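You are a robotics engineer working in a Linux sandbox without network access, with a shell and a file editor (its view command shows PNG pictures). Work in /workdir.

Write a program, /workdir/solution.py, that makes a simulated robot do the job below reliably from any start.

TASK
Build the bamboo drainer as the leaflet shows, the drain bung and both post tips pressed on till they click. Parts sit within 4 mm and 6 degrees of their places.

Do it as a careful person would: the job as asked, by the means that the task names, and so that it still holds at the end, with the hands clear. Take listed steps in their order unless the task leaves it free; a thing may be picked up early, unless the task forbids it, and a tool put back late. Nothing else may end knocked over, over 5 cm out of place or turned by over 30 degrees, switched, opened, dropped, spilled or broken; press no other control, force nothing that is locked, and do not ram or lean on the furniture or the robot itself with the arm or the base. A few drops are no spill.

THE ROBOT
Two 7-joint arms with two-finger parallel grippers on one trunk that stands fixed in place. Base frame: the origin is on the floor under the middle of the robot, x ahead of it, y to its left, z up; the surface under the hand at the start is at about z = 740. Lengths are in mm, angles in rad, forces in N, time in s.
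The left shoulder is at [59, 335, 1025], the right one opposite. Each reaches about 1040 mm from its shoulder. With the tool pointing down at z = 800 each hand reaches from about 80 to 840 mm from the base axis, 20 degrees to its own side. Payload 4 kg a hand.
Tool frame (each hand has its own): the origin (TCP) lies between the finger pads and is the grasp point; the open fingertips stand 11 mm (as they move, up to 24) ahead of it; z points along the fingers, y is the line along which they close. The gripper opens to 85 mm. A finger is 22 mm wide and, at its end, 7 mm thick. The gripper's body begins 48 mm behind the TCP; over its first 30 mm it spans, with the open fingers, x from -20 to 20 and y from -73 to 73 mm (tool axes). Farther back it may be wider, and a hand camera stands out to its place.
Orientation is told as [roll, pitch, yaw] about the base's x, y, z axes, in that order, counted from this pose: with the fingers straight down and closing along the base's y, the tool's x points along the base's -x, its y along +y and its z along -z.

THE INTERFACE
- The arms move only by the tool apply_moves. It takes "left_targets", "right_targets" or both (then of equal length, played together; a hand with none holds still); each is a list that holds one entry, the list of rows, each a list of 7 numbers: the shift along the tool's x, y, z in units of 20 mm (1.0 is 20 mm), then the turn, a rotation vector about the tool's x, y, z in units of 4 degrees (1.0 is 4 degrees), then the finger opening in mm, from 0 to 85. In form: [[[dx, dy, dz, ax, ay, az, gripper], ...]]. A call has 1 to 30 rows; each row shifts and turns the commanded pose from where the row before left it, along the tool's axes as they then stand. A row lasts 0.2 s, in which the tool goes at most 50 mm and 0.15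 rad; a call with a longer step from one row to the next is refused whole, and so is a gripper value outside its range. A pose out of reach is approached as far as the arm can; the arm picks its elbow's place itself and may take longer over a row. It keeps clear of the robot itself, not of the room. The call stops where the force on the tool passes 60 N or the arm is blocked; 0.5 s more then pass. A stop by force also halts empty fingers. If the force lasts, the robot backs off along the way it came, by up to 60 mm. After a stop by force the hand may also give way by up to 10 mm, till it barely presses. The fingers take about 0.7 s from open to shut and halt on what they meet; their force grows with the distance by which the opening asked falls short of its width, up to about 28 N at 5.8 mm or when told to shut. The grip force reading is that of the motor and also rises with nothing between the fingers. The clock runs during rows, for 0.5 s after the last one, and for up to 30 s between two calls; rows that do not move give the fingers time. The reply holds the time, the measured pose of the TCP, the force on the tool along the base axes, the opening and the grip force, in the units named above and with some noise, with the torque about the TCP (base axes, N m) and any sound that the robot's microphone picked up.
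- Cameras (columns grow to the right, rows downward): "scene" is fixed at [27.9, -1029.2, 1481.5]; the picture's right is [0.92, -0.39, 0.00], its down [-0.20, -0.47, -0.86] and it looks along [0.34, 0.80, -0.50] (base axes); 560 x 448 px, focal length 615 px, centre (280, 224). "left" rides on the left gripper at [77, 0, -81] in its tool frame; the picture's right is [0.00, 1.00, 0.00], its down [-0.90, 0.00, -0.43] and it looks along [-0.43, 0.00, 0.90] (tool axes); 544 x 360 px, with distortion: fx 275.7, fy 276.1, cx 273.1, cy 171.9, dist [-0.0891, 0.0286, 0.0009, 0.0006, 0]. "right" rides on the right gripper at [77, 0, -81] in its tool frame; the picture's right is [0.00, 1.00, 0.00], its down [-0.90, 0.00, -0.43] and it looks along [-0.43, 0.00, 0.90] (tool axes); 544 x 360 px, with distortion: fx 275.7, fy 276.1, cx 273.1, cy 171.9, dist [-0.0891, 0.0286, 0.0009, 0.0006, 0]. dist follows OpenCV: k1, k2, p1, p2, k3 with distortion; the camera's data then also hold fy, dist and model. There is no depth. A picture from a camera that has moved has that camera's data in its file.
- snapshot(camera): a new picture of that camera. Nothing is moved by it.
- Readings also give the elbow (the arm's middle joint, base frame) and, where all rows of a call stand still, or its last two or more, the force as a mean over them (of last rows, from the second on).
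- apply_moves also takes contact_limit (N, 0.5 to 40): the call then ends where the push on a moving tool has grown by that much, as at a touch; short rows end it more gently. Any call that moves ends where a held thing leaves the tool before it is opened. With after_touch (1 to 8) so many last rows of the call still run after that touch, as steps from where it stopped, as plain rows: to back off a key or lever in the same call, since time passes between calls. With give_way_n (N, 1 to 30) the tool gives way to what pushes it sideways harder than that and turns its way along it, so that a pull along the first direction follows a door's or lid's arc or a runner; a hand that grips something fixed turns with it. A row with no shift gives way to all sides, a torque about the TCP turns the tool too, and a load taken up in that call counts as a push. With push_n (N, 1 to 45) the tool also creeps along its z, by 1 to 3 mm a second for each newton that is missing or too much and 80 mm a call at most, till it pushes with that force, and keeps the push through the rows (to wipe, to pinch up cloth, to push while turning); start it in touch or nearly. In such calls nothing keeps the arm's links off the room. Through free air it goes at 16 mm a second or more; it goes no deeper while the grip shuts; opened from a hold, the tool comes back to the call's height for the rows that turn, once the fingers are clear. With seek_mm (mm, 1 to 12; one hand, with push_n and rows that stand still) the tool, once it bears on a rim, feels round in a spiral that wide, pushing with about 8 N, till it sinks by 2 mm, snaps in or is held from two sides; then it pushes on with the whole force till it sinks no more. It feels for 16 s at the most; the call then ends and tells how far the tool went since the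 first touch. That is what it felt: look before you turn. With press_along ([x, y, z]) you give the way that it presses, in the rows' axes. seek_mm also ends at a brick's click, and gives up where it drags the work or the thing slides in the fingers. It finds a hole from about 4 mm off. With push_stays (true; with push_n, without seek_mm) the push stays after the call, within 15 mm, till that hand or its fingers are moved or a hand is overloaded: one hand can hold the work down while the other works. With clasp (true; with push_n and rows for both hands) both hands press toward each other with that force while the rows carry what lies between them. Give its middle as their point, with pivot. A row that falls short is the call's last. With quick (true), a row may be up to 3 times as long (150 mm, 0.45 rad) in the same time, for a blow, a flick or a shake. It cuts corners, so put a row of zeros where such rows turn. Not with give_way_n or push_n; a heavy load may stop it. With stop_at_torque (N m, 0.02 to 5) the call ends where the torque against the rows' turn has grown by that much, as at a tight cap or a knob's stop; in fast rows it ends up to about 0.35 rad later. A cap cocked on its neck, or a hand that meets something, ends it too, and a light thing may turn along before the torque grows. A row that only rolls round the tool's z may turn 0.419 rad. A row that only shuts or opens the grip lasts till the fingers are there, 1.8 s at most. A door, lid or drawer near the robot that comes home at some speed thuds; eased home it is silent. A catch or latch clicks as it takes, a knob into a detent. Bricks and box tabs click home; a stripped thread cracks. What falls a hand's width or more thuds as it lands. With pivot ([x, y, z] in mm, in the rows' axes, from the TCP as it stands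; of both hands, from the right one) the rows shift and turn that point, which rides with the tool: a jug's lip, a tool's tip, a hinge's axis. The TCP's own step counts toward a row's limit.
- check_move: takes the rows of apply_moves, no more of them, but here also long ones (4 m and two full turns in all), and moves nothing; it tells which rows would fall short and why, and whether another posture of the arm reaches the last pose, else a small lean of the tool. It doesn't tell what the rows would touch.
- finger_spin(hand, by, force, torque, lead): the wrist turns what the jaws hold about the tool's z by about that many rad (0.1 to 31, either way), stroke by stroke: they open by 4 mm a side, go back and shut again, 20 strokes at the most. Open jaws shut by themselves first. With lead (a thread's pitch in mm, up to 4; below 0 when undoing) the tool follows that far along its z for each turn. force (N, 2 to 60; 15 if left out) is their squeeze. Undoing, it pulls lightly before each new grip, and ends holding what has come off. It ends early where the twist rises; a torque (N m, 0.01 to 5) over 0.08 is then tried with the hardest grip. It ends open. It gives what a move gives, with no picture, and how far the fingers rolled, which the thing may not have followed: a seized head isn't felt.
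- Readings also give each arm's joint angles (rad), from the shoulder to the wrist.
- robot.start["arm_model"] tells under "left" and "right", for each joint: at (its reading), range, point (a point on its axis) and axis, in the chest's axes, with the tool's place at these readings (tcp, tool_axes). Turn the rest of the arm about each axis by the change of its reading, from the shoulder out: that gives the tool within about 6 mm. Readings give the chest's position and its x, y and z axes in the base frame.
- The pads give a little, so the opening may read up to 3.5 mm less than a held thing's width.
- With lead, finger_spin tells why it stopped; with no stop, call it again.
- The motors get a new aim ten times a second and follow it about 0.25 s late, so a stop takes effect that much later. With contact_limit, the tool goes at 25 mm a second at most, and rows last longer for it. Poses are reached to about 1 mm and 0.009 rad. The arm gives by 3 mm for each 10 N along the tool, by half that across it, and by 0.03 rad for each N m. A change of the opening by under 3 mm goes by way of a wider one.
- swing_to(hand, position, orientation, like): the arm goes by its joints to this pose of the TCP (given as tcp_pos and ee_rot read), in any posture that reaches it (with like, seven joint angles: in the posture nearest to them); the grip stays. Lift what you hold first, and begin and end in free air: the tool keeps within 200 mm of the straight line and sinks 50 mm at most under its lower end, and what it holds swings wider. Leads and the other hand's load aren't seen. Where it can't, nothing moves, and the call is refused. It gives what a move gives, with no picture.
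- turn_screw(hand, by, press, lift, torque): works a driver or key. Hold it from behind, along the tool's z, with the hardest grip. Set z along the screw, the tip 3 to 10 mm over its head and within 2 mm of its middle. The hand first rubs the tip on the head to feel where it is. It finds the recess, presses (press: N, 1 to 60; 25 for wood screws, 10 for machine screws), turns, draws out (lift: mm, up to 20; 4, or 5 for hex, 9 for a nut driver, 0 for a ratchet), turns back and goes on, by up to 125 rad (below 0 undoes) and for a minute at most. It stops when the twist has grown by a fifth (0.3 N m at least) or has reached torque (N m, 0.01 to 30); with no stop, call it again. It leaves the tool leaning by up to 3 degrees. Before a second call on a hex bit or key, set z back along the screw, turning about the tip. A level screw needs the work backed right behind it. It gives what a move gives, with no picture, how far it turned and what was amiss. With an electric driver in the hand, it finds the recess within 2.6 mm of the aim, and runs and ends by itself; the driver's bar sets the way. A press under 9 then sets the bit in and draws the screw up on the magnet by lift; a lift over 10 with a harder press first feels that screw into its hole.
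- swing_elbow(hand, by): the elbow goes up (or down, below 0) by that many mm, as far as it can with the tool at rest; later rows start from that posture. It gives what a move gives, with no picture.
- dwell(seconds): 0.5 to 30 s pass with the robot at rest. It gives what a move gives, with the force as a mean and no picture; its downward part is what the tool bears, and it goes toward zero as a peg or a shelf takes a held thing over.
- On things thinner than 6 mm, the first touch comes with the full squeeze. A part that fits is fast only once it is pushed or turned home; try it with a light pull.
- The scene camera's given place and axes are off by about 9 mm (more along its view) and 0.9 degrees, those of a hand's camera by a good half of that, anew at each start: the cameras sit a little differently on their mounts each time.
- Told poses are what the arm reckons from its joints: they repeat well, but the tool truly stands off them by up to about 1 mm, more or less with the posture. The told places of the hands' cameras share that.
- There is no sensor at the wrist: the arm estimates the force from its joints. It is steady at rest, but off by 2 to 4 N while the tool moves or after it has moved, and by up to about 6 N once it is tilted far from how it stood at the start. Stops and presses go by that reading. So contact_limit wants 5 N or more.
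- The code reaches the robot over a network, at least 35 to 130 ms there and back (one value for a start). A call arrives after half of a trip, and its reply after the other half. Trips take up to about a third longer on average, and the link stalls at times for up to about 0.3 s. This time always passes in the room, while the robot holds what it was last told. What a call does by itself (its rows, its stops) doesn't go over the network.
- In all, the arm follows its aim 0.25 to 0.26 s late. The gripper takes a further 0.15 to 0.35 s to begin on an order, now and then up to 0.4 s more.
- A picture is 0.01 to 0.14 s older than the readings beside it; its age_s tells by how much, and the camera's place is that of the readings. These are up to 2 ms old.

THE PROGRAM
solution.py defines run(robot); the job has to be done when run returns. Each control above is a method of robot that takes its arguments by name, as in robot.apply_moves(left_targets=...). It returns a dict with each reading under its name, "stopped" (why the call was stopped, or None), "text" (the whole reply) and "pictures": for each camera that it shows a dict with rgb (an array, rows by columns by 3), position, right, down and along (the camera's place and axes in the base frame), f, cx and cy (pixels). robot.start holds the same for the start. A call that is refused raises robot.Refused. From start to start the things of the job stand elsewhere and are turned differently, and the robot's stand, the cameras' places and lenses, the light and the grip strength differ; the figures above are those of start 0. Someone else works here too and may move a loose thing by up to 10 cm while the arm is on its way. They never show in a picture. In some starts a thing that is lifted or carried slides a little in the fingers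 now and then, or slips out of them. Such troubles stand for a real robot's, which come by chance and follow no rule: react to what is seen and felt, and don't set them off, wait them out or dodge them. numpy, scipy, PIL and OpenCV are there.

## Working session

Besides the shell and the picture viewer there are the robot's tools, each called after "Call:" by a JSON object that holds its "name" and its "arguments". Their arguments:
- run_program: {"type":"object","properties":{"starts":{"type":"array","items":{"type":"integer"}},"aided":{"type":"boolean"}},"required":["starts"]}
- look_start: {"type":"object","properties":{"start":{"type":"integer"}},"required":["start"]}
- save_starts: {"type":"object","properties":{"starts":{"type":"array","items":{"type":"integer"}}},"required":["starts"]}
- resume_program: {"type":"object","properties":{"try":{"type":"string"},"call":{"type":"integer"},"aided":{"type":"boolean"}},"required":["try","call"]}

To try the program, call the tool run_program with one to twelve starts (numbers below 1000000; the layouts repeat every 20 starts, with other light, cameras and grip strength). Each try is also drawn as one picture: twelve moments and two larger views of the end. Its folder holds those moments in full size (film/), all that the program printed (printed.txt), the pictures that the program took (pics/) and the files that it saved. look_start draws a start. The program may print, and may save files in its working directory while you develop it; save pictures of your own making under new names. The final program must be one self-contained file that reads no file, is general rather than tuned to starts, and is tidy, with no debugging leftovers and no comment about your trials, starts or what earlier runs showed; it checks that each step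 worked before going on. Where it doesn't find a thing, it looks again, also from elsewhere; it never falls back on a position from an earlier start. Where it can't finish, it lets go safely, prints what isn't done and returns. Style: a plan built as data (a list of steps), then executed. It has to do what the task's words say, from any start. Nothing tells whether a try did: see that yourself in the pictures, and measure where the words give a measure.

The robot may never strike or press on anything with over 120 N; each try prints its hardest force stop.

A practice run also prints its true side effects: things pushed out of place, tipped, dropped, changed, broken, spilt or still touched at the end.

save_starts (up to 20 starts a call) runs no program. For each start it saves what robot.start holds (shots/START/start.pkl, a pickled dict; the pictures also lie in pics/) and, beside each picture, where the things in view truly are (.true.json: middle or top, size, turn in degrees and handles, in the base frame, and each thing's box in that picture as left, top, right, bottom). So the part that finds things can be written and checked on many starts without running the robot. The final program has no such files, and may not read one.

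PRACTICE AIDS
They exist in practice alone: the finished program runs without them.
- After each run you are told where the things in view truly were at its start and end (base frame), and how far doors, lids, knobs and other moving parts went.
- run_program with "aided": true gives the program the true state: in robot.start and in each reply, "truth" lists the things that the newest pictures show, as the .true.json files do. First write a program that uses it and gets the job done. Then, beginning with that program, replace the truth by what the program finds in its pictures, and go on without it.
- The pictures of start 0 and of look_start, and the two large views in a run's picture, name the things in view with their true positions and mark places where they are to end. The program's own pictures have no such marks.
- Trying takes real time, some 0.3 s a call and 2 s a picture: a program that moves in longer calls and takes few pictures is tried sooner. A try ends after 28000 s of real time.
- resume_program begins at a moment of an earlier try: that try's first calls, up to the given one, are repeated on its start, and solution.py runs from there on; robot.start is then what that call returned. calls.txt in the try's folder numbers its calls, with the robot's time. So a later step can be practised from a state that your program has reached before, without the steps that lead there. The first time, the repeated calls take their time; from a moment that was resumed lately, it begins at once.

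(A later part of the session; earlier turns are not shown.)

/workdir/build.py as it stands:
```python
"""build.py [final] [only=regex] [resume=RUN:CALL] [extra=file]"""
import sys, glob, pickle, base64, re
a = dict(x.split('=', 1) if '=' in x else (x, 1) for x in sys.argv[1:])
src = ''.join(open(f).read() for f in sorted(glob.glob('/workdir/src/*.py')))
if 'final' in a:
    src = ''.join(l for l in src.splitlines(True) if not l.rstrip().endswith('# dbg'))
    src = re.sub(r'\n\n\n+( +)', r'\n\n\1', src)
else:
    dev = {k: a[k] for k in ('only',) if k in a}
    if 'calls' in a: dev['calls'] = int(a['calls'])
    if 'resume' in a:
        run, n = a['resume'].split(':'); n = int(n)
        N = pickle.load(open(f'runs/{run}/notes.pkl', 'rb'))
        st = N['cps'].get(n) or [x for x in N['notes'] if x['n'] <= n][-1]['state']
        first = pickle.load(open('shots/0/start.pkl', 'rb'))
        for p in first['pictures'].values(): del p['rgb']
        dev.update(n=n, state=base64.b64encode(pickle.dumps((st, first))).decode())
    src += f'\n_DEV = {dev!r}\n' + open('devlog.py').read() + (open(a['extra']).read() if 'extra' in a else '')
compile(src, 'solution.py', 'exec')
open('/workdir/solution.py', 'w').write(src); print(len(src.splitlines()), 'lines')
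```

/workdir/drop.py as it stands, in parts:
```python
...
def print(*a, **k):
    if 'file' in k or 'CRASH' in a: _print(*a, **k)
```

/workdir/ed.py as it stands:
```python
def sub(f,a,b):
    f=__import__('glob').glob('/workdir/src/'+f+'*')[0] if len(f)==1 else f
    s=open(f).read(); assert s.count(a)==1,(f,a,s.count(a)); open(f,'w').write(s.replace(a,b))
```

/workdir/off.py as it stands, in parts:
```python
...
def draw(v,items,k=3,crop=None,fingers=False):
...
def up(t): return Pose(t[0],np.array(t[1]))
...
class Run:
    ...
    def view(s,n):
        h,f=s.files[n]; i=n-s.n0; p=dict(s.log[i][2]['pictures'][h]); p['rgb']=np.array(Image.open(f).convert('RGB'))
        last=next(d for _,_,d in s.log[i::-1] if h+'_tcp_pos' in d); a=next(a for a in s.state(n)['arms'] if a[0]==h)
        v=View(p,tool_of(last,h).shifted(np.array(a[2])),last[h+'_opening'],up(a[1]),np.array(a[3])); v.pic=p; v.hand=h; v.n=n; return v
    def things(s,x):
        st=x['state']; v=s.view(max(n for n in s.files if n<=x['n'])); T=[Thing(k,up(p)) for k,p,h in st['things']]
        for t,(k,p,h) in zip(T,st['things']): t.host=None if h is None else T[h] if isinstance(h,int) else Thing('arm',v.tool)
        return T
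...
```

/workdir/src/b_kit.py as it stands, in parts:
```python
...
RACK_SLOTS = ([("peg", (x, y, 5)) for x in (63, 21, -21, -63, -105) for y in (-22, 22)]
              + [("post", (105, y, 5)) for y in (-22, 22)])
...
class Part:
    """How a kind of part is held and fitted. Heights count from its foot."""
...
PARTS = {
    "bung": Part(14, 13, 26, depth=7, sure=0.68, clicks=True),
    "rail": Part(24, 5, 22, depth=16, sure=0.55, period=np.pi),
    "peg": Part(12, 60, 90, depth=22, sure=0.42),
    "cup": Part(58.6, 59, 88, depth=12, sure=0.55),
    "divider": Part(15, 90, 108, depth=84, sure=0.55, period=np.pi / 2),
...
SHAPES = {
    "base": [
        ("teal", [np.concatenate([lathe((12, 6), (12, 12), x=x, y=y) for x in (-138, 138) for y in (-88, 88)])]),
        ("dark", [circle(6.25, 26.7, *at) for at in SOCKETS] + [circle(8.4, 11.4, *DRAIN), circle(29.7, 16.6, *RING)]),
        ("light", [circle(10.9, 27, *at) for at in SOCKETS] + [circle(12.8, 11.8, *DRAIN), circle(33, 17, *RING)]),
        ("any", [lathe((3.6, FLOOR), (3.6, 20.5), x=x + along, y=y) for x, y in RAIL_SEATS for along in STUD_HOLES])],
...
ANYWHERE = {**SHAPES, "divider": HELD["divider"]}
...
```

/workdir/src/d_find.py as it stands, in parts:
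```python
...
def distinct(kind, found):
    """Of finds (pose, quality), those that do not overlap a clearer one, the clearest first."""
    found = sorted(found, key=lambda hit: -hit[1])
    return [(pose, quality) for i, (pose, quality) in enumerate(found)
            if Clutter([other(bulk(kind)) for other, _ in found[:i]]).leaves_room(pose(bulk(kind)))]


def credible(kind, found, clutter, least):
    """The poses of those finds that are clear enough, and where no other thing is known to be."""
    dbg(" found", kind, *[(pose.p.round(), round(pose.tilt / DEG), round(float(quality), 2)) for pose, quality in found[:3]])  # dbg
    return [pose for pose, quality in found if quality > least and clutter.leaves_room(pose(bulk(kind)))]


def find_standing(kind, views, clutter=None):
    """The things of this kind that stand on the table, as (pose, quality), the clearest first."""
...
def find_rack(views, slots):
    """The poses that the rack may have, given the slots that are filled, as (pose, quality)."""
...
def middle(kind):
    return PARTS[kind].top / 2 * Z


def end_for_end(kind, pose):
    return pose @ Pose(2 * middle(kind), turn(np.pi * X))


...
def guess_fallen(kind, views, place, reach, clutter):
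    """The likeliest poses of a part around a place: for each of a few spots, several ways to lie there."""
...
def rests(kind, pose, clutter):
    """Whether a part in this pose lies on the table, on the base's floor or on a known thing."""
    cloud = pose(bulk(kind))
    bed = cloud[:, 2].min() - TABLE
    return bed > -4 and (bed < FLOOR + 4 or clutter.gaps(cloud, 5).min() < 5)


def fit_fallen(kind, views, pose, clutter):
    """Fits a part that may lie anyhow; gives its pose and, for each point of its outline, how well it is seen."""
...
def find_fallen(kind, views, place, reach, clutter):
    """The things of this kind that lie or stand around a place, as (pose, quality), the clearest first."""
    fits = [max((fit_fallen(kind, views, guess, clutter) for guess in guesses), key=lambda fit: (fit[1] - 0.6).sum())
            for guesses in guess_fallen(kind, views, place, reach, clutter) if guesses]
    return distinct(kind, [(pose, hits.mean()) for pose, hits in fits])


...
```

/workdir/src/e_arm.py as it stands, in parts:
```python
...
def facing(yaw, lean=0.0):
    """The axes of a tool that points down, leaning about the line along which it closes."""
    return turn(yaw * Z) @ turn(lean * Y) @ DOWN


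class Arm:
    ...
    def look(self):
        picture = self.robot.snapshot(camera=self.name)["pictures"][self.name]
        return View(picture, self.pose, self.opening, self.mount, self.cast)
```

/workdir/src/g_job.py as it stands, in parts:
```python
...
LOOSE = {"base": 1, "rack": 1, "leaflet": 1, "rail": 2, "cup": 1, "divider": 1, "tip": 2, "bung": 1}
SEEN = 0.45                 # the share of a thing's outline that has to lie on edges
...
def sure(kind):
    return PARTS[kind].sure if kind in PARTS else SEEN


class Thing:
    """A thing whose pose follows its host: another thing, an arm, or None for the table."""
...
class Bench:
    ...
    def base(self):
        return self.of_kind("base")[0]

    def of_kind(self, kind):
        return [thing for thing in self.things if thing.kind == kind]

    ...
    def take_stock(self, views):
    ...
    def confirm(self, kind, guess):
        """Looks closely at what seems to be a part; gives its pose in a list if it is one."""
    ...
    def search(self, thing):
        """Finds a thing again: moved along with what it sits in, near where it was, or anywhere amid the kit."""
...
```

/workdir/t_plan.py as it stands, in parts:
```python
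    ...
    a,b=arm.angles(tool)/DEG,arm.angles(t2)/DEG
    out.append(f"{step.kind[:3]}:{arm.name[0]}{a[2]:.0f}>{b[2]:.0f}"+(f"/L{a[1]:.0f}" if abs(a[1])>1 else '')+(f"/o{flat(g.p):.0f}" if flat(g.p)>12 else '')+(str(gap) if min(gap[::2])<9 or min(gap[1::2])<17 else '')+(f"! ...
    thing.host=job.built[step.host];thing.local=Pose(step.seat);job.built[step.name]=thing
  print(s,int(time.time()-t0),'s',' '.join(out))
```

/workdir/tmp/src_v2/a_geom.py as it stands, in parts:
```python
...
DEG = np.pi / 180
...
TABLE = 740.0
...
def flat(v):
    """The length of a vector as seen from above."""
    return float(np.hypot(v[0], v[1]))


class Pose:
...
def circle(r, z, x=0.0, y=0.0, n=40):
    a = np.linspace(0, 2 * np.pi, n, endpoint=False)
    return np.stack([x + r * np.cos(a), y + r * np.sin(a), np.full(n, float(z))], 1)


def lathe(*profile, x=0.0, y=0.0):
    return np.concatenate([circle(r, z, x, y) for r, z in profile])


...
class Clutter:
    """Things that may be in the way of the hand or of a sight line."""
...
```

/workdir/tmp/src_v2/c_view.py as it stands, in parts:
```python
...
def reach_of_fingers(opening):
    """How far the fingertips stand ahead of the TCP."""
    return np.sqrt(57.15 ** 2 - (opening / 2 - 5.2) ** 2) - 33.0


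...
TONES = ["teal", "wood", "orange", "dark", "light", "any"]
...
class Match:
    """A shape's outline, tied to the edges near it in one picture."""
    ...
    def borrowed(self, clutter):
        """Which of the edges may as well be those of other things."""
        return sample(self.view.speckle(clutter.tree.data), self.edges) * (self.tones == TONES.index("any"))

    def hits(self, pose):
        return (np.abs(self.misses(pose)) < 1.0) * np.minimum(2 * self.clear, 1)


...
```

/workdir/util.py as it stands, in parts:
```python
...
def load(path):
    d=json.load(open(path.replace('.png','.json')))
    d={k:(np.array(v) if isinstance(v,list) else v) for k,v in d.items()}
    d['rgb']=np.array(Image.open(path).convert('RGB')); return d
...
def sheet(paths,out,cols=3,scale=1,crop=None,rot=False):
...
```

View /workdir/tmp/a.png

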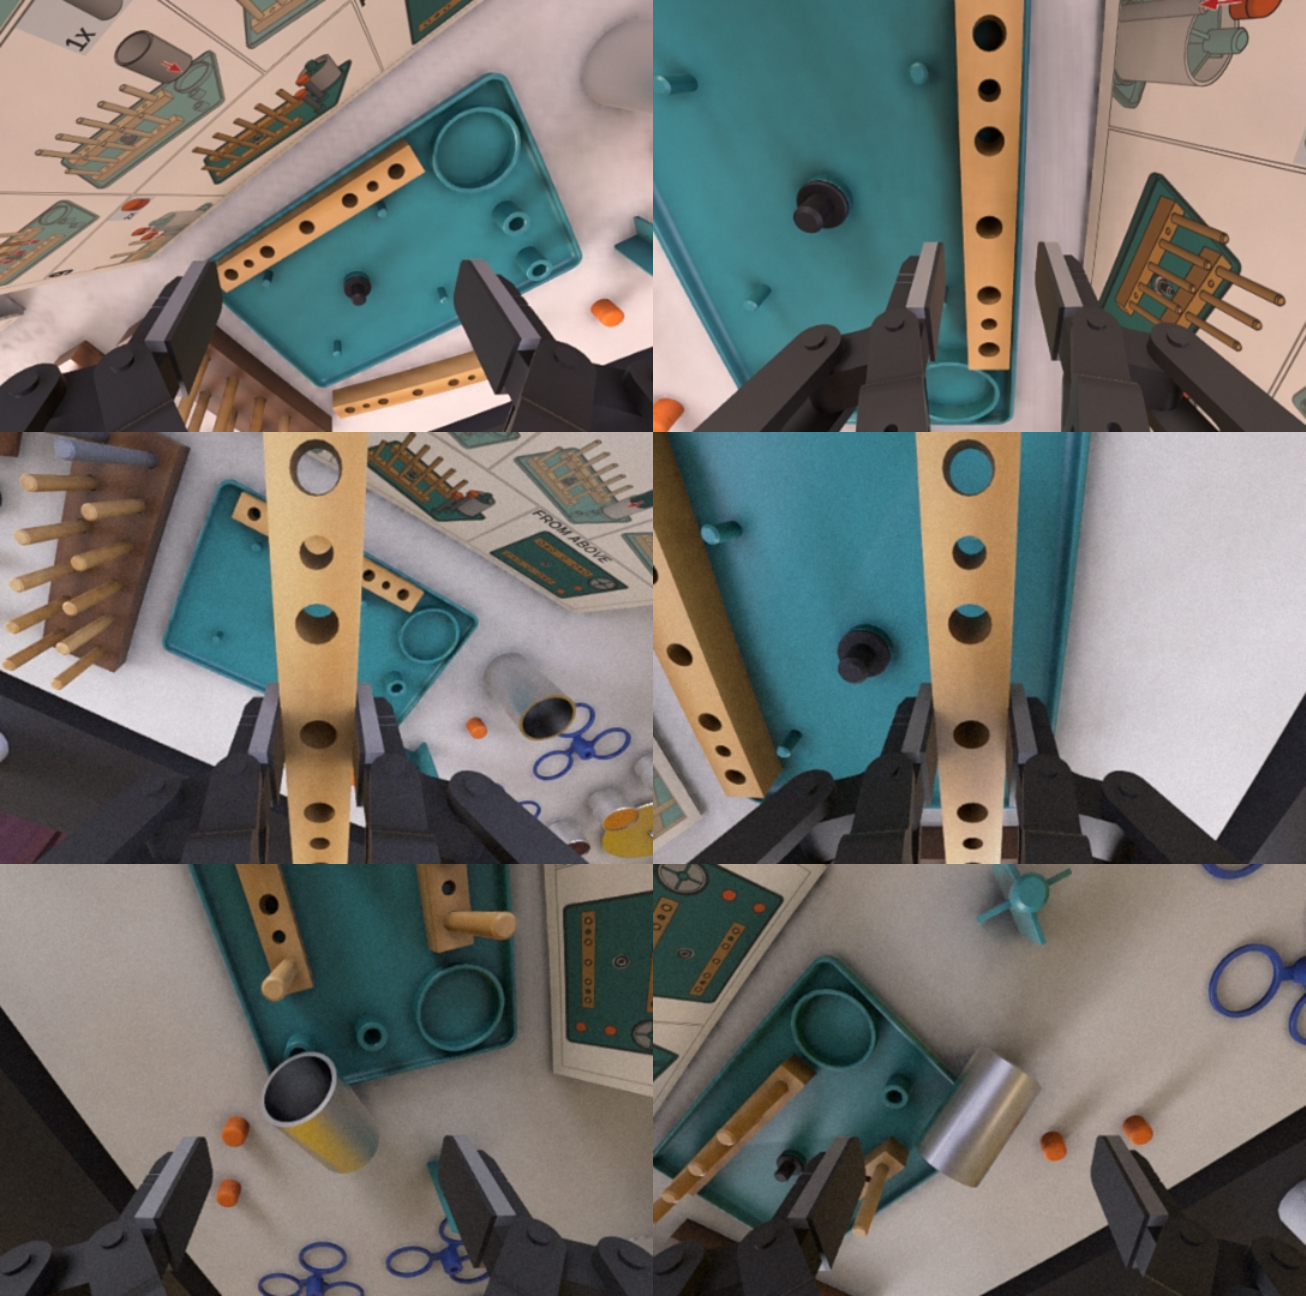

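```bash
cd /workdir
cat > q.py <<'E'
from ed import sub
sub('b','(0, 90, 180), (0, -10, 10)),','(0, 90, 180), (0, -12, 12, -25, 25, -40, 40)),')
sub('b','(0, 90), (0, -12, 12)),','(0, 90), (0, -12, 12, -26, 26)),')
sub('f','''    for lean, twist, offset in product(np.r_[-21:22:7] * DEG, twists, offsets):
        pads = Pose((offset, 0, height + 9 * abs(lean)), facing(twist, lean))
        tool = pads @ Pose((0, 0, height - part.low - reach_of_fingers(part.width)))
        found.append((12 * abs(lean) + abs(offset) / 30, tool))''','''    for lean, twist, offset, lift in product(np.r_[-21:22:7] * DEG, twists, offsets, (0, 6)):
        pads = Pose((offset, 0, height + lift + 9 * abs(lean)), facing(twist, lean))
        tool = pads @ Pose((0, 0, height - part.low - reach_of_fingers(part.width)))
        found.append((12 * abs(lean) + abs(offset) / 30 + lift, tool))''')
E
python q.py; cat t_find3.py; python t_find3.py 018_start9 cup 444 -194 165 549 551 553;  python t_find3.py 018_start9 cup 434 -145 25 555 557 559; python - <<'E'
import re
s=open('/workdir/t_plan.py').read()
s=s.replace('+(str(gap) if','+(f"/z{g.p[2]:.0f}")+(str(gap) if').replace("' '.join(out))","' '.join(o for o in out if o[:2] not in ('pe','po')))")
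open('/workdir/q.py','w').write(s)
E
python q.py
```

```text
"""t_find3.py RUN KIND x y reach n1 n2 ...: find_fallen on the three views that end at these calls"""
from off import *
import sys
r=Run(sys.argv[1]); kind=sys.argv[2]; place=np.r_[float(sys.argv[3]),float(sys.argv[4]),740]; reach=int(sys.argv[5]); ims=[]
for n in map(int,sys.argv[6:]):
    vs=[r.view(m) for m in sorted(r.files) if m<=n][-3:] if 0 else [r.view(m) for m in [m for m in sorted(r.files) if m<=n][-3:]]
    x=[x for x in r.notes if x['n']<=n][-1]; T=r.things(x)
    me=[t for t,l in zip(T,x['state']['lost']) if l] or [min((t for t in T if t.kind==kind),key=lambda t:np.linalg.norm(t.pose.p-up(x['before']).p))]
    cl=Clutter([t.cloud for t in T if t not in me]); t=time.time()
    F=find_fallen(kind,vs,place,reach,cl)
    print(n,'%.0fs'%(time.time()-t),*[(p.p.round().tolist(),round(p.tilt/DEG),round(float(q),2),int(cl.leaves_room(p(bulk(kind))))) for p,q in F[:3]])
    if F: ims+=[draw(v,[(ANYWHERE[kind],F[0][0])],2,300) for v in vs]
sheet(ims,'tmp/a.png',6)
549 20s ([445.0, -196.0, 739.0], 0, 0.67, 1) ([502.0, -242.0, 765.0], 54, 0.45, 1) ([483.0, -120.0, 780.0], 93, 0.42, 1)
551 23s ([427.0, -103.0, 800.0], 113, 0.52, 1) ([489.0, -117.0, 768.0], 92, 0.39, 1) ([548.0, -104.0, 827.0], 176, 0.36, 1)
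553 23s ([427.0, -103.0, 800.0], 114, 0.75, 1) ([361.0, -357.0, 838.0], 178, 0.39, 1) ([546.0, -102.0, 832.0], 175, 0.34, 1)
555 9s ([427.0, -103.0, 801.0], 114, 0.76, 1)
557 9s ([441.0, -184.0, 765.0], 66, 0.75, 1)
559 9s ([441.0, -184.0, 766.0], 66, 0.75, 1)
1 2 s bun:r-18>-30/z37 rai:r-83>-90/z29 rai:r-88>-90/z29 cup:r-51>-45/z78 div:r-50>-45/z114[40, 40, 6, 40] tip:r0>-45/L7/z29 tip:r-60>-45/z28
4 2 s bun:r-27>-16/z37 rai:l91>89/z29 rai:l182>89/o60/z29 cup:r-49>-31/z78 div:r-44>-46/z114[40, 40, 6, 40] tip:r-45>-46/z28 tip:r-15>-16/z28
5 3 s bun:r-45>-30/z37 rai:r-78>-90/z29 rai:r-90>-90/z29[5, 40, 16, 40] cup:r-15>-45/L-14/z80 div:r-80>-45/z114[40, 40, 6, 40] tip:r-47>-45/z28 tip:r-34>-45/z28
11 3 s bun:r-41>-15/z37 rai:r-97>-90/z29 rai:r-91>-90/z29 cup:l20>30/z78 div:l-17>-0/z114[40, 40, 6, 40] tip:l31>15/z28 tip:r-33>-15/z28
12 2 s bun:r-35>-13/z37 rai:r-83>-88/z29 rai:r-90>-88/z29 cup:r-50>-28/z78 div:r-59>-43/z114[40, 40, 6, 40] tip:r-46>-43/z28 tip:r-29>-43/z28
15 3 s bun:r-5>-17/z37 rai:l89>88/o20/z29[8, 40, 16, 40] rai:l88>88/z29 cup:l24>28/z78 div:l-21>43/z114[40, 40, 6, 40] tip:r-45>-17/z28 tip:r-26>-17/z28
16 1 s bun:r-26>-16/z37 rai:l89>89/z29[8, 18, 16, 40] rai:l75>89/z29 cup:r-39>-31/z78 div:r-41>-46/z114[40, 40, 6, 40] tip:l10>14/z28 tip:r-43>-16/z28
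17 2 s bun:r-56>-17/z37 rai:r-87>-92/z29 rai:r-93>-92/z29 cup:r-40>-32/z78 div:r-37>-47/z114[40, 40, 6, 40] tip:r-45>-47/z28 tip:r-31>-47/z28
0 3 s bun:r-65>-28/z37 rai:r-105>-88/z29 rai:r-86>-88/z29 cup:r-50>-43/z78 div:r-44>-43/z114[40, 40, 6, 40] tip:r-30>-43/z28 tip:r-58>-43/z28
```

```bash
cd /workdir && cat > q.py <<'E'
from off import *
for run,ns,place in (('018_start9',(553,555,559),(434,-145)),('018_start2',(583,589,610,616),None)):
  r=Run(run); kind='cup'; ims=[]
  for n in ns:
    vs=[r.view(m) for m in [m for m in sorted(r.files) if m<=n][-3:]]
    x=[x for x in r.notes if x['n']>=n and x['what']=='fallen'][0]; T=r.things(x)
    cl=Clutter([t.cloud for t in T if t.kind!='cup'])
    p=find_fallen(kind,vs,up(x['pose'])(middle(kind)),25,cl)[0][0]
    for g in (p,end_for_end(kind,p)):
        q,h=fit_fallen(kind,vs,g,cl); ms=[Match(v,SHAPES[kind],q,1.5,cl) for v in vs]
        print(run,n,round(q.tilt/DEG),h.mean().round(2),(h-.6).sum().round(1),[(int((m.tones==3).sum()),round(float(m.hits(q)[m.tones==3].sum()))) for m in ms])
        if n==ns[0]: ims+=[draw(v,[(kind,q)],2,260) for v in vs]
  if place: sheet(ims,'tmp/a.png',6)
E
python q.py
```

```text
018_start9 553 114 0.75 44.0 [(0, 0), (0, 0), (0, 0)]
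018_start9 553 66 0.71 42.1 [(0, 0), (48, 39), (0, 0)]
018_start9 555 114 0.76 52.8 [(0, 0), (0, 0), (0, 0)]
018_start9 555 66 0.68 45.8 [(47, 47), (0, 0), (53, 51)]
018_start9 559 66 0.75 100.1 [(53, 52), (70, 70), (0, 0)]
018_start9 559 114 0.76 60.8 [(0, 0), (0, 0), (0, 0)]
018_start2 583 91 0.78 53.8 [(0, 0), (0, 0), (0, 0)]
018_start2 583 90 0.69 38.6 [(32, 12), (38, 14), (0, 0)]
018_start2 589 90 0.75 77.1 [(0, 0), (0, 0), (55, 43)]
018_start2 589 90 0.75 71.4 [(46, 14), (0, 0), (0, 0)]
018_start2 610 0 0.33 -131.3 [(0, 0), (60, 10), (60, 14)]
018_start2 610 175 0.0 -138.0 [(0, 0), (0, 0), (0, 0)]
018_start2 616 0 0.8 160.6 [(60, 44), (80, 80), (80, 80)]
018_start2 616 180 0.7 35.2 [(0, 0), (0, 0), (0, 0)]
```

View /workdir/tmp/a.png

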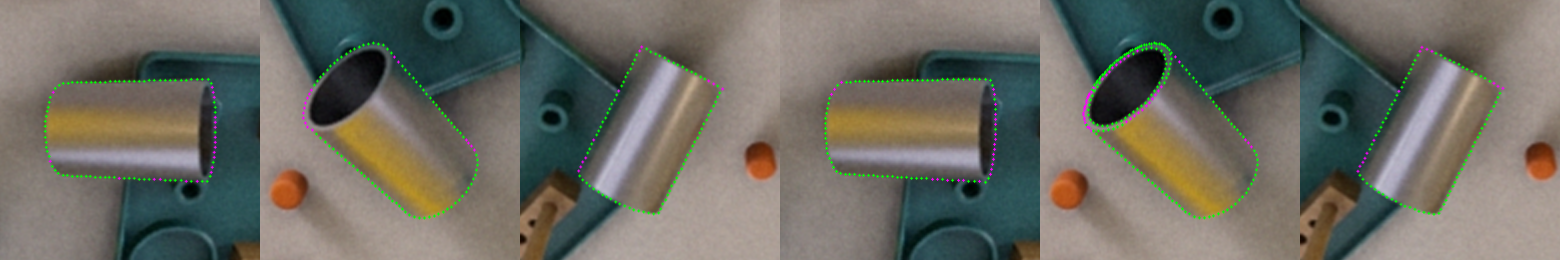

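```bash
cd /workdir && cat > q.py <<'E'
from ed import sub
sub('d','''    """Fits a part that may lie anyhow; gives its pose and, for each point of its outline, how well it is seen."""''',
'''    """Fits a part that may lie anyhow, as (pose, quality, weight of the evidence). Holes tell its ends apart."""''')
sub('d','''    matches = [Match(view, shape, pose, 1.5, clutter) for view in views]
    hits = np.concatenate([[0]] + [m.hits(pose) * (1 - m.borrowed(clutter) / 2) for m in matches if len(m.points)])
    return pose, hits * rests(kind, pose, clutter)
''','''    matches = [match for match in (Match(view, shape, pose, 1.5, clutter) for view in views) if len(match.points)]
    if not matches or not rests(kind, pose, clutter):
        return pose, 0.0, -np.inf
    hits = np.concatenate([match.hits(pose) * (1 - match.borrowed(clutter) / 2) for match in matches])
    dark = np.concatenate([match.tones for match in matches]) == TONES.index("dark")
    return pose, hits.mean(), (hits - 0.6) @ (1 + 2 * dark)
''')
sub('d','''    fits = [max((fit_fallen(kind, views, guess, clutter) for guess in guesses), key=lambda fit: (fit[1] - 0.6).sum())
            for guesses in guess_fallen(kind, views, place, reach, clutter) if guesses]
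    return distinct(kind, [(pose, hits.mean()) for pose, hits in fits])
''','''    found = []
    for guesses in filter(None, guess_fallen(kind, views, place, reach, clutter)):
        best = max((fit_fallen(kind, views, guess, clutter) for guess in guesses), key=lambda fit: fit[2])
        flipped = fit_fallen(kind, views, end_for_end(kind, best[0]), clutter)
        found.append(max(best, flipped, key=lambda fit: fit[2])[:2])
    return distinct(kind, found)
''')
E
python q.py; python t_find3.py 018_start9 cup 434 -145 25 553 555 559;  python t_find3.py 018_start14 bung 350 -195 50 59 65; grep -a "found" runs/018_start14/log.txt | sed -n 9,10p | cut -c1-150; grep -a "found rail" runs/017*/log.txt | grep ", \(8[0-9]\|9[0-9]\), 0.[89]" | cut -c1-120 | head -5
```

```text
553 9s ([441.0, -183.0, 765.0], 66, 0.71, 1)
555 10s ([441.0, -183.0, 765.0], 66, 0.69, 1)
559 10s ([441.0, -184.0, 766.0], 66, 0.75, 1)
59 5s ([297.0, -210.0, 746.0], 60, 0.63, 0) ([396.0, -149.0, 765.0], 120, 0.53, 0)
65 5s ([382.0, -140.0, 749.0], 40, 0.67, 0)
[59 134s]  found bung (array([ 332., -289.,  755.]), 113, 0.91) (array([ 381., -143.,  746.]), 13, 0.67) (array([ 441., -227.,  746.]), 63, 0.65)
[65 155s]  found bung (array([ 332., -289.,  756.]), 113, 0.85)
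runs/017_start15/log.txt:[289 743s]  found rail (array([585., 116., 751.]), 88, 0.96)
runs/017_start15/log.txt:[297 788s]  found rail (array([607., 115., 753.]), 89, 0.9)
runs/017_start2/log.txt:[104 226s]  found rail (array([383., -83., 752.]), 89, 0.83)
runs/017_start2/log.txt:[110 265s]  found rail (array([405., -81., 752.]), 89, 0.83)
runs/017_start2/log.txt:[139 381s]  found rail (array([ 321., -252.,  753.]), 90, 0.87)
```

```bash
cd /workdir && cat > q.py <<'E'
from off import *
kind='cup'; cases=[]
for run,n in (('018_start9',559),('018_start2',589),('018_start2',616)):
    r=Run(run)
    vs=[r.view(m) for m in [m for m in sorted(r.files) if m<=n][-3:]]
    x=[x for x in r.notes if x['n']>=n and x['what']=='fallen'][0]; T=r.things(x)
    cl=Clutter([t.cloud for t in T if t.kind!='cup'])
    p=find_fallen(kind,vs,up(x['pose'])(middle(kind)),25,cl)[0][0]; cases.append((vs,p,cl))
sheet([draw(v,[(kind,p)],3,460) for vs,p,cl in cases[:2] for v in vs],'tmp/a.png',3)
for prof in [((28.8,0),(29,88)),((27.3,0),(28.8,1.5),(29,87),(28,88)),((26.5,0),(28.8,2.5),(29,87),(28,88)),((27.5,0),(29,1.5),(29,86.6),(27.5,88)),((28,0),(29,1),(29,87),(28,88))]:
    ANYWHERE['cup']=[("any",[lathe(*prof)]),SHAPES['cup'][1],("any",[circle(29,prof[-2][1] if len(prof)>2 else 88)])]
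    print(prof,[round(fit_fallen(kind,vs,p,cl)[1],2) for vs,p,cl in cases])
E
python q.py
```

```text
((28.8, 0), (29, 88)) [np.float32(0.76), np.float32(0.75), np.float32(0.8)]
((27.3, 0), (28.8, 1.5), (29, 87), (28, 88)) [np.float32(0.8), np.float32(0.74), np.float32(0.78)]
((26.5, 0), (28.8, 2.5), (29, 87), (28, 88)) [np.float32(0.8), np.float32(0.73), np.float32(0.79)]
((27.5, 0), (29, 1.5), (29, 86.6), (27.5, 88)) [np.float32(0.78), np.float32(0.73), np.float32(0.75)]
((28, 0), (29, 1), (29, 87), (28, 88)) [np.float32(0.79), np.float32(0.74), np.float32(0.78)]
```

View /workdir/tmp/a.png

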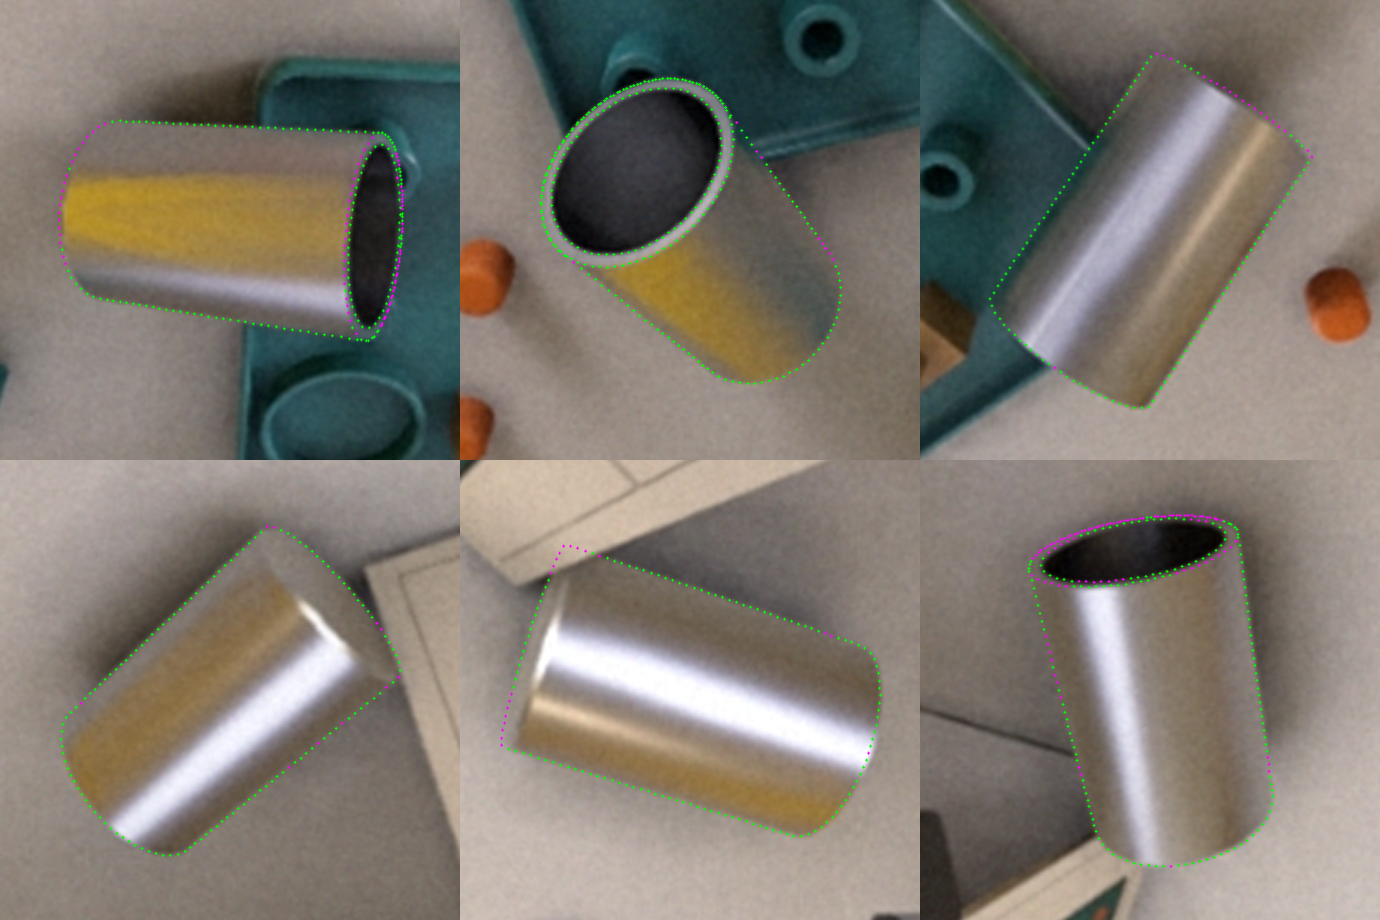

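```bash
cd /workdir && cat > marg.py <<'E'
"""marg.py GLOB: margins of the survey's finds and of the later fits"""
import glob,re,sys,collections
N={"base":1,"rack":1,"leaflet":1,"rail":2,"cup":1,"divider":1,"tip":2,"bung":1}
T=collections.defaultdict(list);F=collections.defaultdict(list);Q=collections.defaultdict(list)
for d in sorted(sum((glob.glob('runs/'+g) for g in sys.argv[1:]),[])):
    survey=True; seen=set()
    for l in open(d+'/log.txt'):
        if 'STEP' in l: survey=False
        m=re.search(r' found (\w+) (.*)',l)
        if m and survey and m[1] not in seen:
            seen.add(m[1]); q=[float(x) for x in re.findall(r', ([\d.]+)\)(?: |$)',m[2])]+[0,0,0]
            T[m[1]].append((q[N[m[1]]-1],d[5:].replace('_start','/'))); F[m[1]].append((q[N[m[1]]],d[5:].replace('_start','/')))
        m=re.search(r'(locate|held|sits) (\w+) q ([\d.]+)',l)
        if m: Q[m[1],m[2]].append(float(m[3]))
for k in T: print(k,'true',sorted(T[k])[:3],'false',sorted(F[k])[-3:])
for k in sorted(Q): q=sorted(Q[k]); print(k,len(q),q[:7],'med',q[len(q)//2])
E
python marg.py '014*' '015*' '018*'
```

```text
base true [(0.78, '015/12'), (0.8, '015/11'), (0.81, '014/1')] false [(0, '018/2'), (0, '018/6'), (0, '018/9')]
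rack true [(0.68, '014/4'), (0.68, '018/14'), (0.72, '015/10')] false [(0.69, '015/17'), (0.7, '015/13'), (0.7, '018/6')]
leaflet true [(0.56, '015/14'), (0.56, '015/15'), (0.56, '018/2')] false [(0.35, '015/16'), (0.41, '015/10'), (0.41, '015/15')]
rail true [(0.82, '018/2'), (0.86, '015/11'), (0.86, '015/8')] false [(0, '018/2'), (0, '018/6'), (0, '018/9')]
cup true [(0.55, '015/17'), (0.65, '015/8'), (0.66, '015/11')] false [(0.5, '015/16'), (0.51, '015/14'), (0.53, '018/6')]
divider true [(0.76, '015/14'), (0.79, '018/14'), (0.81, '015/16')] false [(0.06, '018/9'), (0.07, '014/1'), (0.09, '015/14')]
tip true [(0.88, '018/14'), (0.91, '015/15'), (0.92, '015/9')] false [(0.51, '018/14'), (0.54, '014/7'), (0.6, '018/6')]
bung true [(0.87, '018/14'), (0.92, '015/8'), (0.95, '015/11')] false [(0.77, '018/2'), (0.79, '015/18'), (0.81, '015/17')]
('held', 'bung') 18 [0.76, 0.8, 0.87, 0.9, 0.9, 0.9, 0.91] med 0.91
('held', 'cup') 14 [0.8, 0.82, 0.85, 0.88, 0.88, 0.89, 0.89] med 0.89
('held', 'divider') 14 [0.55, 0.67, 0.69, 0.7, 0.76, 0.78, 0.79] med 0.81
('held', 'peg') 154 [0.32, 0.38, 0.38, 0.44, 0.44, 0.44, 0.44] med 0.78
('held', 'post') 24 [0.55, 0.57, 0.57, 0.62, 0.64, 0.7, 0.7] med 0.82
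('held', 'rail') 94 [0.26, 0.5, 0.51, 0.52, 0.52, 0.52, 0.52] med 0.74
('held', 'tip') 24 [0.65, 0.78, 0.82, 0.82, 0.83, 0.85, 0.85] med 0.9
('locate', 'base') 226 [0.0, 0.03, 0.03, 0.04, 0.08, 0.08, 0.1] med 0.69
('locate', 'bung') 34 [0.09, 0.18, 0.39, 0.53, 0.6, 0.82, 0.85] med 1.0
('locate', 'cup') 33 [0.0, 0.38, 0.83, 0.85, 0.86, 0.87, 0.88] med 0.92
('locate', 'divider') 23 [0.23, 0.29, 0.35, 0.42, 0.48, 0.84, 0.85] med 0.9
('locate', 'peg') 174 [0.61, 0.62, 0.68, 0.69, 0.72, 0.73, 0.77] med 0.98
('locate', 'post') 49 [0.74, 0.81, 0.81, 0.82, 0.85, 0.88, 0.89] med 0.96
('locate', 'rail') 217 [0.0, 0.0, 0.01, 0.01, 0.01, 0.01, 0.02] med 0.98
('locate', 'tip') 24 [0.94, 0.97, 1.0, 1.0, 1.0, 1.0, 1.0] med 1.0
('sits', 'bung') 22 [0.06, 0.23, 0.27, 0.27, 0.89, 0.91, 0.92] med 0.94
('sits', 'cup') 14 [0.93, 0.96, 0.97, 0.97, 0.97, 0.98, 0.98] med 0.98
('sits', 'divider') 14 [0.52, 0.92, 0.92, 0.93, 0.93, 0.93, 0.96] med 0.99
('sits', 'peg') 162 [0.19, 0.26, 0.29, 0.32, 0.32, 0.35, 0.38] med 0.85
('sits', 'post') 24 [0.87, 0.87, 0.9, 0.91, 0.92, 0.93, 0.93] med 0.97
('sits', 'rail') 38 [0.01, 0.01, 0.02, 0.09, 0.15, 0.9, 0.93] med 1.0
('sits', 'tip') 24 [0.8, 0.84, 0.85, 0.93, 0.94, 0.96, 0.96] med 1.0
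```

```bash
cd /workdir && for d in runs/014* runs/015* runs/016_start{3,19} runs/018*; do echo -n "${d#runs/} "; for k in rack cup bung; do grep -a -m1 "found $k" $d/log.txt | sed -E 's/.*found //; s/\(array\(\[ *([-0-9]+)\., +([-0-9]+)\.,[^)]*\), [0-9]+, ([0-9.]+)\)/\1,\2:\3/g' | tr '\n' ' '; done; echo; done | sed -E 's/rack [-0-9,]+:([0-9.]+) [-0-9,]+:/rack \1 /'
```

```text
014_start1 rack 0.78 0.67 cup 560,-247:0.79 696,580:0.37 702,-542:0.37 bung 591,-332:1.0 321,306:0.54 597,324:0.44 
014_start4 rack 0.68 0.64 cup 666,-173:0.84 747,548:0.38 755,-62:0.37 bung 469,-167:0.98 472,494:0.45 649,429:0.41 
014_start7 rack 0.78 0.65 cup 566,-287:0.77 281,494:0.42 476,491:0.36 bung 356,-329:1.0 370,390:0.42 419,301:0.42 
015_start10 rack 0.72 0.6 cup 601,-362:0.67 223,590:0.45 759,304:0.38 bung 298,-273:1.0 884,-589:0.69 881,-614:0.64 
015_start11 rack 0.81 0.66 cup 476,-119:0.66 683,52:0.34 817,577:0.32 bung 596,-111:0.95 165,434:0.67 498,346:0.51 
015_start12 rack 0.78 0.64 cup 485,-213:0.74 284,536:0.47 705,413:0.35 bung 367,-226:1.0 410,211:0.58 475,259:0.5 
015_start13 rack 0.8 0.7 cup 596,-147:0.82 816,568:0.41 455,-619:0.38 bung 288,-149:1.0 584,332:0.57 163,-436:0.53 
015_start14 rack 0.74 0.63 cup 589,-262:0.8 277,535:0.51 704,411:0.35 bung 305,-274:0.95 275,359:0.49 285,-211:0.46 
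015_start15 rack 0.75 0.62 cup 535,-121:0.82 816,585:0.38 455,-619:0.36 bung 280,-81:1.0 489,331:0.55 417,451:0.47 
015_start16 rack 0.77 0.67 cup 569,-119:0.76 694,583:0.5 806,-581:0.39 bung 440,-126:1.0 418,535:0.45 466,451:0.45 
015_start17 rack 0.76 0.69 cup 340,-255:0.55 736,-121:0.38 833,-559:0.37 bung 511,-223:0.98 598,267:0.81 211,518:0.68 
015_start18 rack 0.77 0.66 cup 723,-213:0.79 744,578:0.45 323,535:0.41 bung 425,-234:0.99 591,259:0.79 164,-411:0.62 
015_start19 
015_start8 rack 0.79 0.66 cup 547,-158:0.65 800,-576:0.4 698,145:0.37 bung 327,-150:0.92 538,363:0.73 528,397:0.62 
015_start9 rack 0.73 0.63 cup 444,-196:0.73 819,-573:0.32 707,410:0.31 bung 247,-177:1.0 838,-443:0.59 532,251:0.53 
016_start3 rack 0.76 0.62 cup 522,-256:0.69 844,-180:0.44 283,546:0.38 bung 265,-147:1.0 163,-437:0.5 830,-500:0.46 
016_start19 rack 0.75 0.62 cup 522,-215:0.62 282,535:0.36 797,-573:0.33 bung 438,-222:0.95 516,263:0.55 833,-490:0.5 
018_start14 rack 0.68 0.58 cup 588,-262:0.68 691,576:0.42 815,-573:0.39 bung 305,-274:0.87 286,-210:0.65 418,354:0.51 
018_start2 rack 0.77 0.67 cup 576,-315:0.71 321,493:0.42 754,359:0.34 bung 377,-331:0.96 629,220:0.77 883,-520:0.63 
018_start6 rack 0.82 0.7 cup 533,-227:0.78 279,535:0.53 818,-570:0.41 bung 291,-235:1.0 163,-436:0.5 549,217:0.44 
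018_start9 rack 0.72 0.61 cup 444,-196:0.73 818,-571:0.4 280,534:0.39 bung 247,-177:1.0 835,-446:0.51 409,356:0.49 
```

```bash
cd /workdir && cat >> off.py <<'E'
def survey_views(r):
    n0=min(r.cps); out=[]
    for h in ('left','right'): out+=[r.view(n) for n in [n for n in sorted(r.files) if n<=n0 and r.files[n][0]==h][:6]]
    return out
E
cat > q.py <<'E'
from off import *
ims=[]
for run in ('014_start4','015_start17','015_start13','018_start14','014_start1'):
    r=Run(run); vs=survey_views(r); slots=RACK_SLOTS
    odd=[(k,at) for k,at in slots if (k,(-at[0],-at[1],at[2])) not in slots]
    sh=lambda sl:[(SHAPES[k][0][0],[np.maximum(SHAPES[k][0][1][0],(-9,-9,20))+at]) for k,at in sl]
    F=find_rack(vs,slots)
    print(run,[(p.p.round(1),round(p.yaw/DEG,1),round(q,2),[round(float(np.concatenate([Match(v,sh(s),p,1.5).hits(p) for v in vs]).mean()),2) for s in (odd[:2],odd[2:])]) for p,q in F])
    if run=='014_start4': ims=[draw(v,[(SHAPES['rack']+sh(slots),F[0][0])],1) for v in vs[:6]]
sheet(ims,'tmp/a.png',3)
E
python q.py
```

```text
014_start4 [(array([569.7, 269.7, 740. ]), np.float64(-1.0), 0.68, [0.61, 0.73]), (array([569.8, 269.7, 740. ]), np.float64(179.0), 0.64, [0.15, 0.7])]
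015_start17 [(array([475.4, 237.4, 740. ]), np.float64(-2.2), 0.76, [0.75, 0.74]), (array([475.4, 237.4, 740. ]), np.float64(177.8), 0.69, [0.21, 0.71])]
015_start13 [(array([462. , 335.5, 740. ]), np.float64(5.6), 0.8, [0.76, 0.8]), (array([462. , 335.5, 740. ]), np.float64(-174.3), 0.7, [0.1, 0.7])]
018_start14 [(array([428.9, 212.2, 740. ]), np.float64(0.1), 0.68, [0.62, 0.69]), (array([428.9, 212.3, 740. ]), np.float64(-179.9), 0.58, [0.02, 0.58])]
014_start1 [(array([482.9, 200.8, 740. ]), np.float64(-6.6), 0.78, [0.81, 0.83]), (array([482.9, 200.8, 740. ]), np.float64(173.4), 0.67, [0.05, 0.67])]
```

```bash
cd /workdir && cat > q.py <<'E'
from ed import sub
sub('b','"cup": Part(58.6, 59, 88, depth=12, sure=0.55)','"cup": Part(58.6, 59, 88, depth=12, sure=0.5)')
sub('g','''    def take_stock(self, views):
        for kind, count in LOOSE.items():
            wanted = count - len(self.of_kind(kind))
            if wanted:
                clutter = self.clutter()
                found = find_rack(views, RACK_SLOTS) if kind == "rack" else find_standing(kind, views, clutter)
                for pose in credible(kind, found, clutter, sure(kind))[:wanted]:
                    thing = Thing(kind, pose)
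                    riders = [Thing(rider, pose @ Pose(at), thing) for rider, at in RACK_SLOTS if kind == "rack"]
                    self.things += [thing, *riders]
''','''    def take_stock(self, views):
        for kind, count in LOOSE.items():
            wanted = count - len(self.of_kind(kind))
            for pose in self.discover(kind, views, wanted) if wanted else []:
                thing = Thing(kind, pose)
                riders = [Thing(rider, pose @ Pose(at), thing) for rider, at in RACK_SLOTS if kind == "rack"]
                self.things += [thing, *riders]
            if kind not in PARTS and not self.of_kind(kind):
                break

    def discover(self, kind, views, wanted):
        """The poses of up to so many new things of a kind. A part that shows only faintly gets a close look."""
        clutter = self.clutter()
        found = find_rack(views, RACK_SLOTS) if kind == "rack" else find_standing(kind, views, clutter)
        if kind not in PARTS:
            return credible(kind, found, clutter, SEEN)[:wanted]
        found = [(pose, quality) for pose, quality in found if flat(pose.p - self.base.pose.p) < KIT_RADIUS]
        plain = credible(kind, found, clutter, sure(kind) + 0.1)[:wanted]
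        faint = credible(kind, found, clutter, 0.8 * sure(kind))[len(plain):wanted]
        return plain + [pose for guess in faint for pose in self.confirm(kind, guess)]
''')
sub('g','OVERVIEW = TABLE + 340\n','KIT_RADIUS = 500            # things farther than this from the base belong to other kits\nOVERVIEW = TABLE + 340\n')
E
python q.py; cat > q.py <<'E'
from off import *
o=[]
for d in sorted(_g.glob('runs/01[4-8]*') if 0 else __import__('glob').glob('runs/01[24-8]*')):
    N=pickle.load(open(d+'/notes.pkl','rb'))
    if not N['cps']: continue
    st=N['cps'][min(N['cps'])]
    if not st['things']: continue
    b=np.array(st['things'][0][1][0]); o.append((round(max(flat(np.array(p[0])-b) for k,p,h in st['things'] if h is None)),d.split('start')[1]))
print(sorted(set(o))[-8:])
E
python q.py
```

```text
[(323, '17'), (334, '18'), (335, '10'), (349, '2'), (353, '12'), (364, '15'), (373, '7'), (531, '1')]
```

```bash
cd /workdir && sed -i 's/KIT_RADIUS = 500 /KIT_RADIUS = 520 /' src/g_job.py && sed -i 's/^_P = .*/_P = dict(bung=1, rail=1, peg=.35, cup=1, divider=.7, post=.3, tip=1)/; s/> 1900/> 2700/' drop.py && python build.py calls=2200 extra=drop.py only='^cup$|^divider|post'
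```

```text
1810 lines
```

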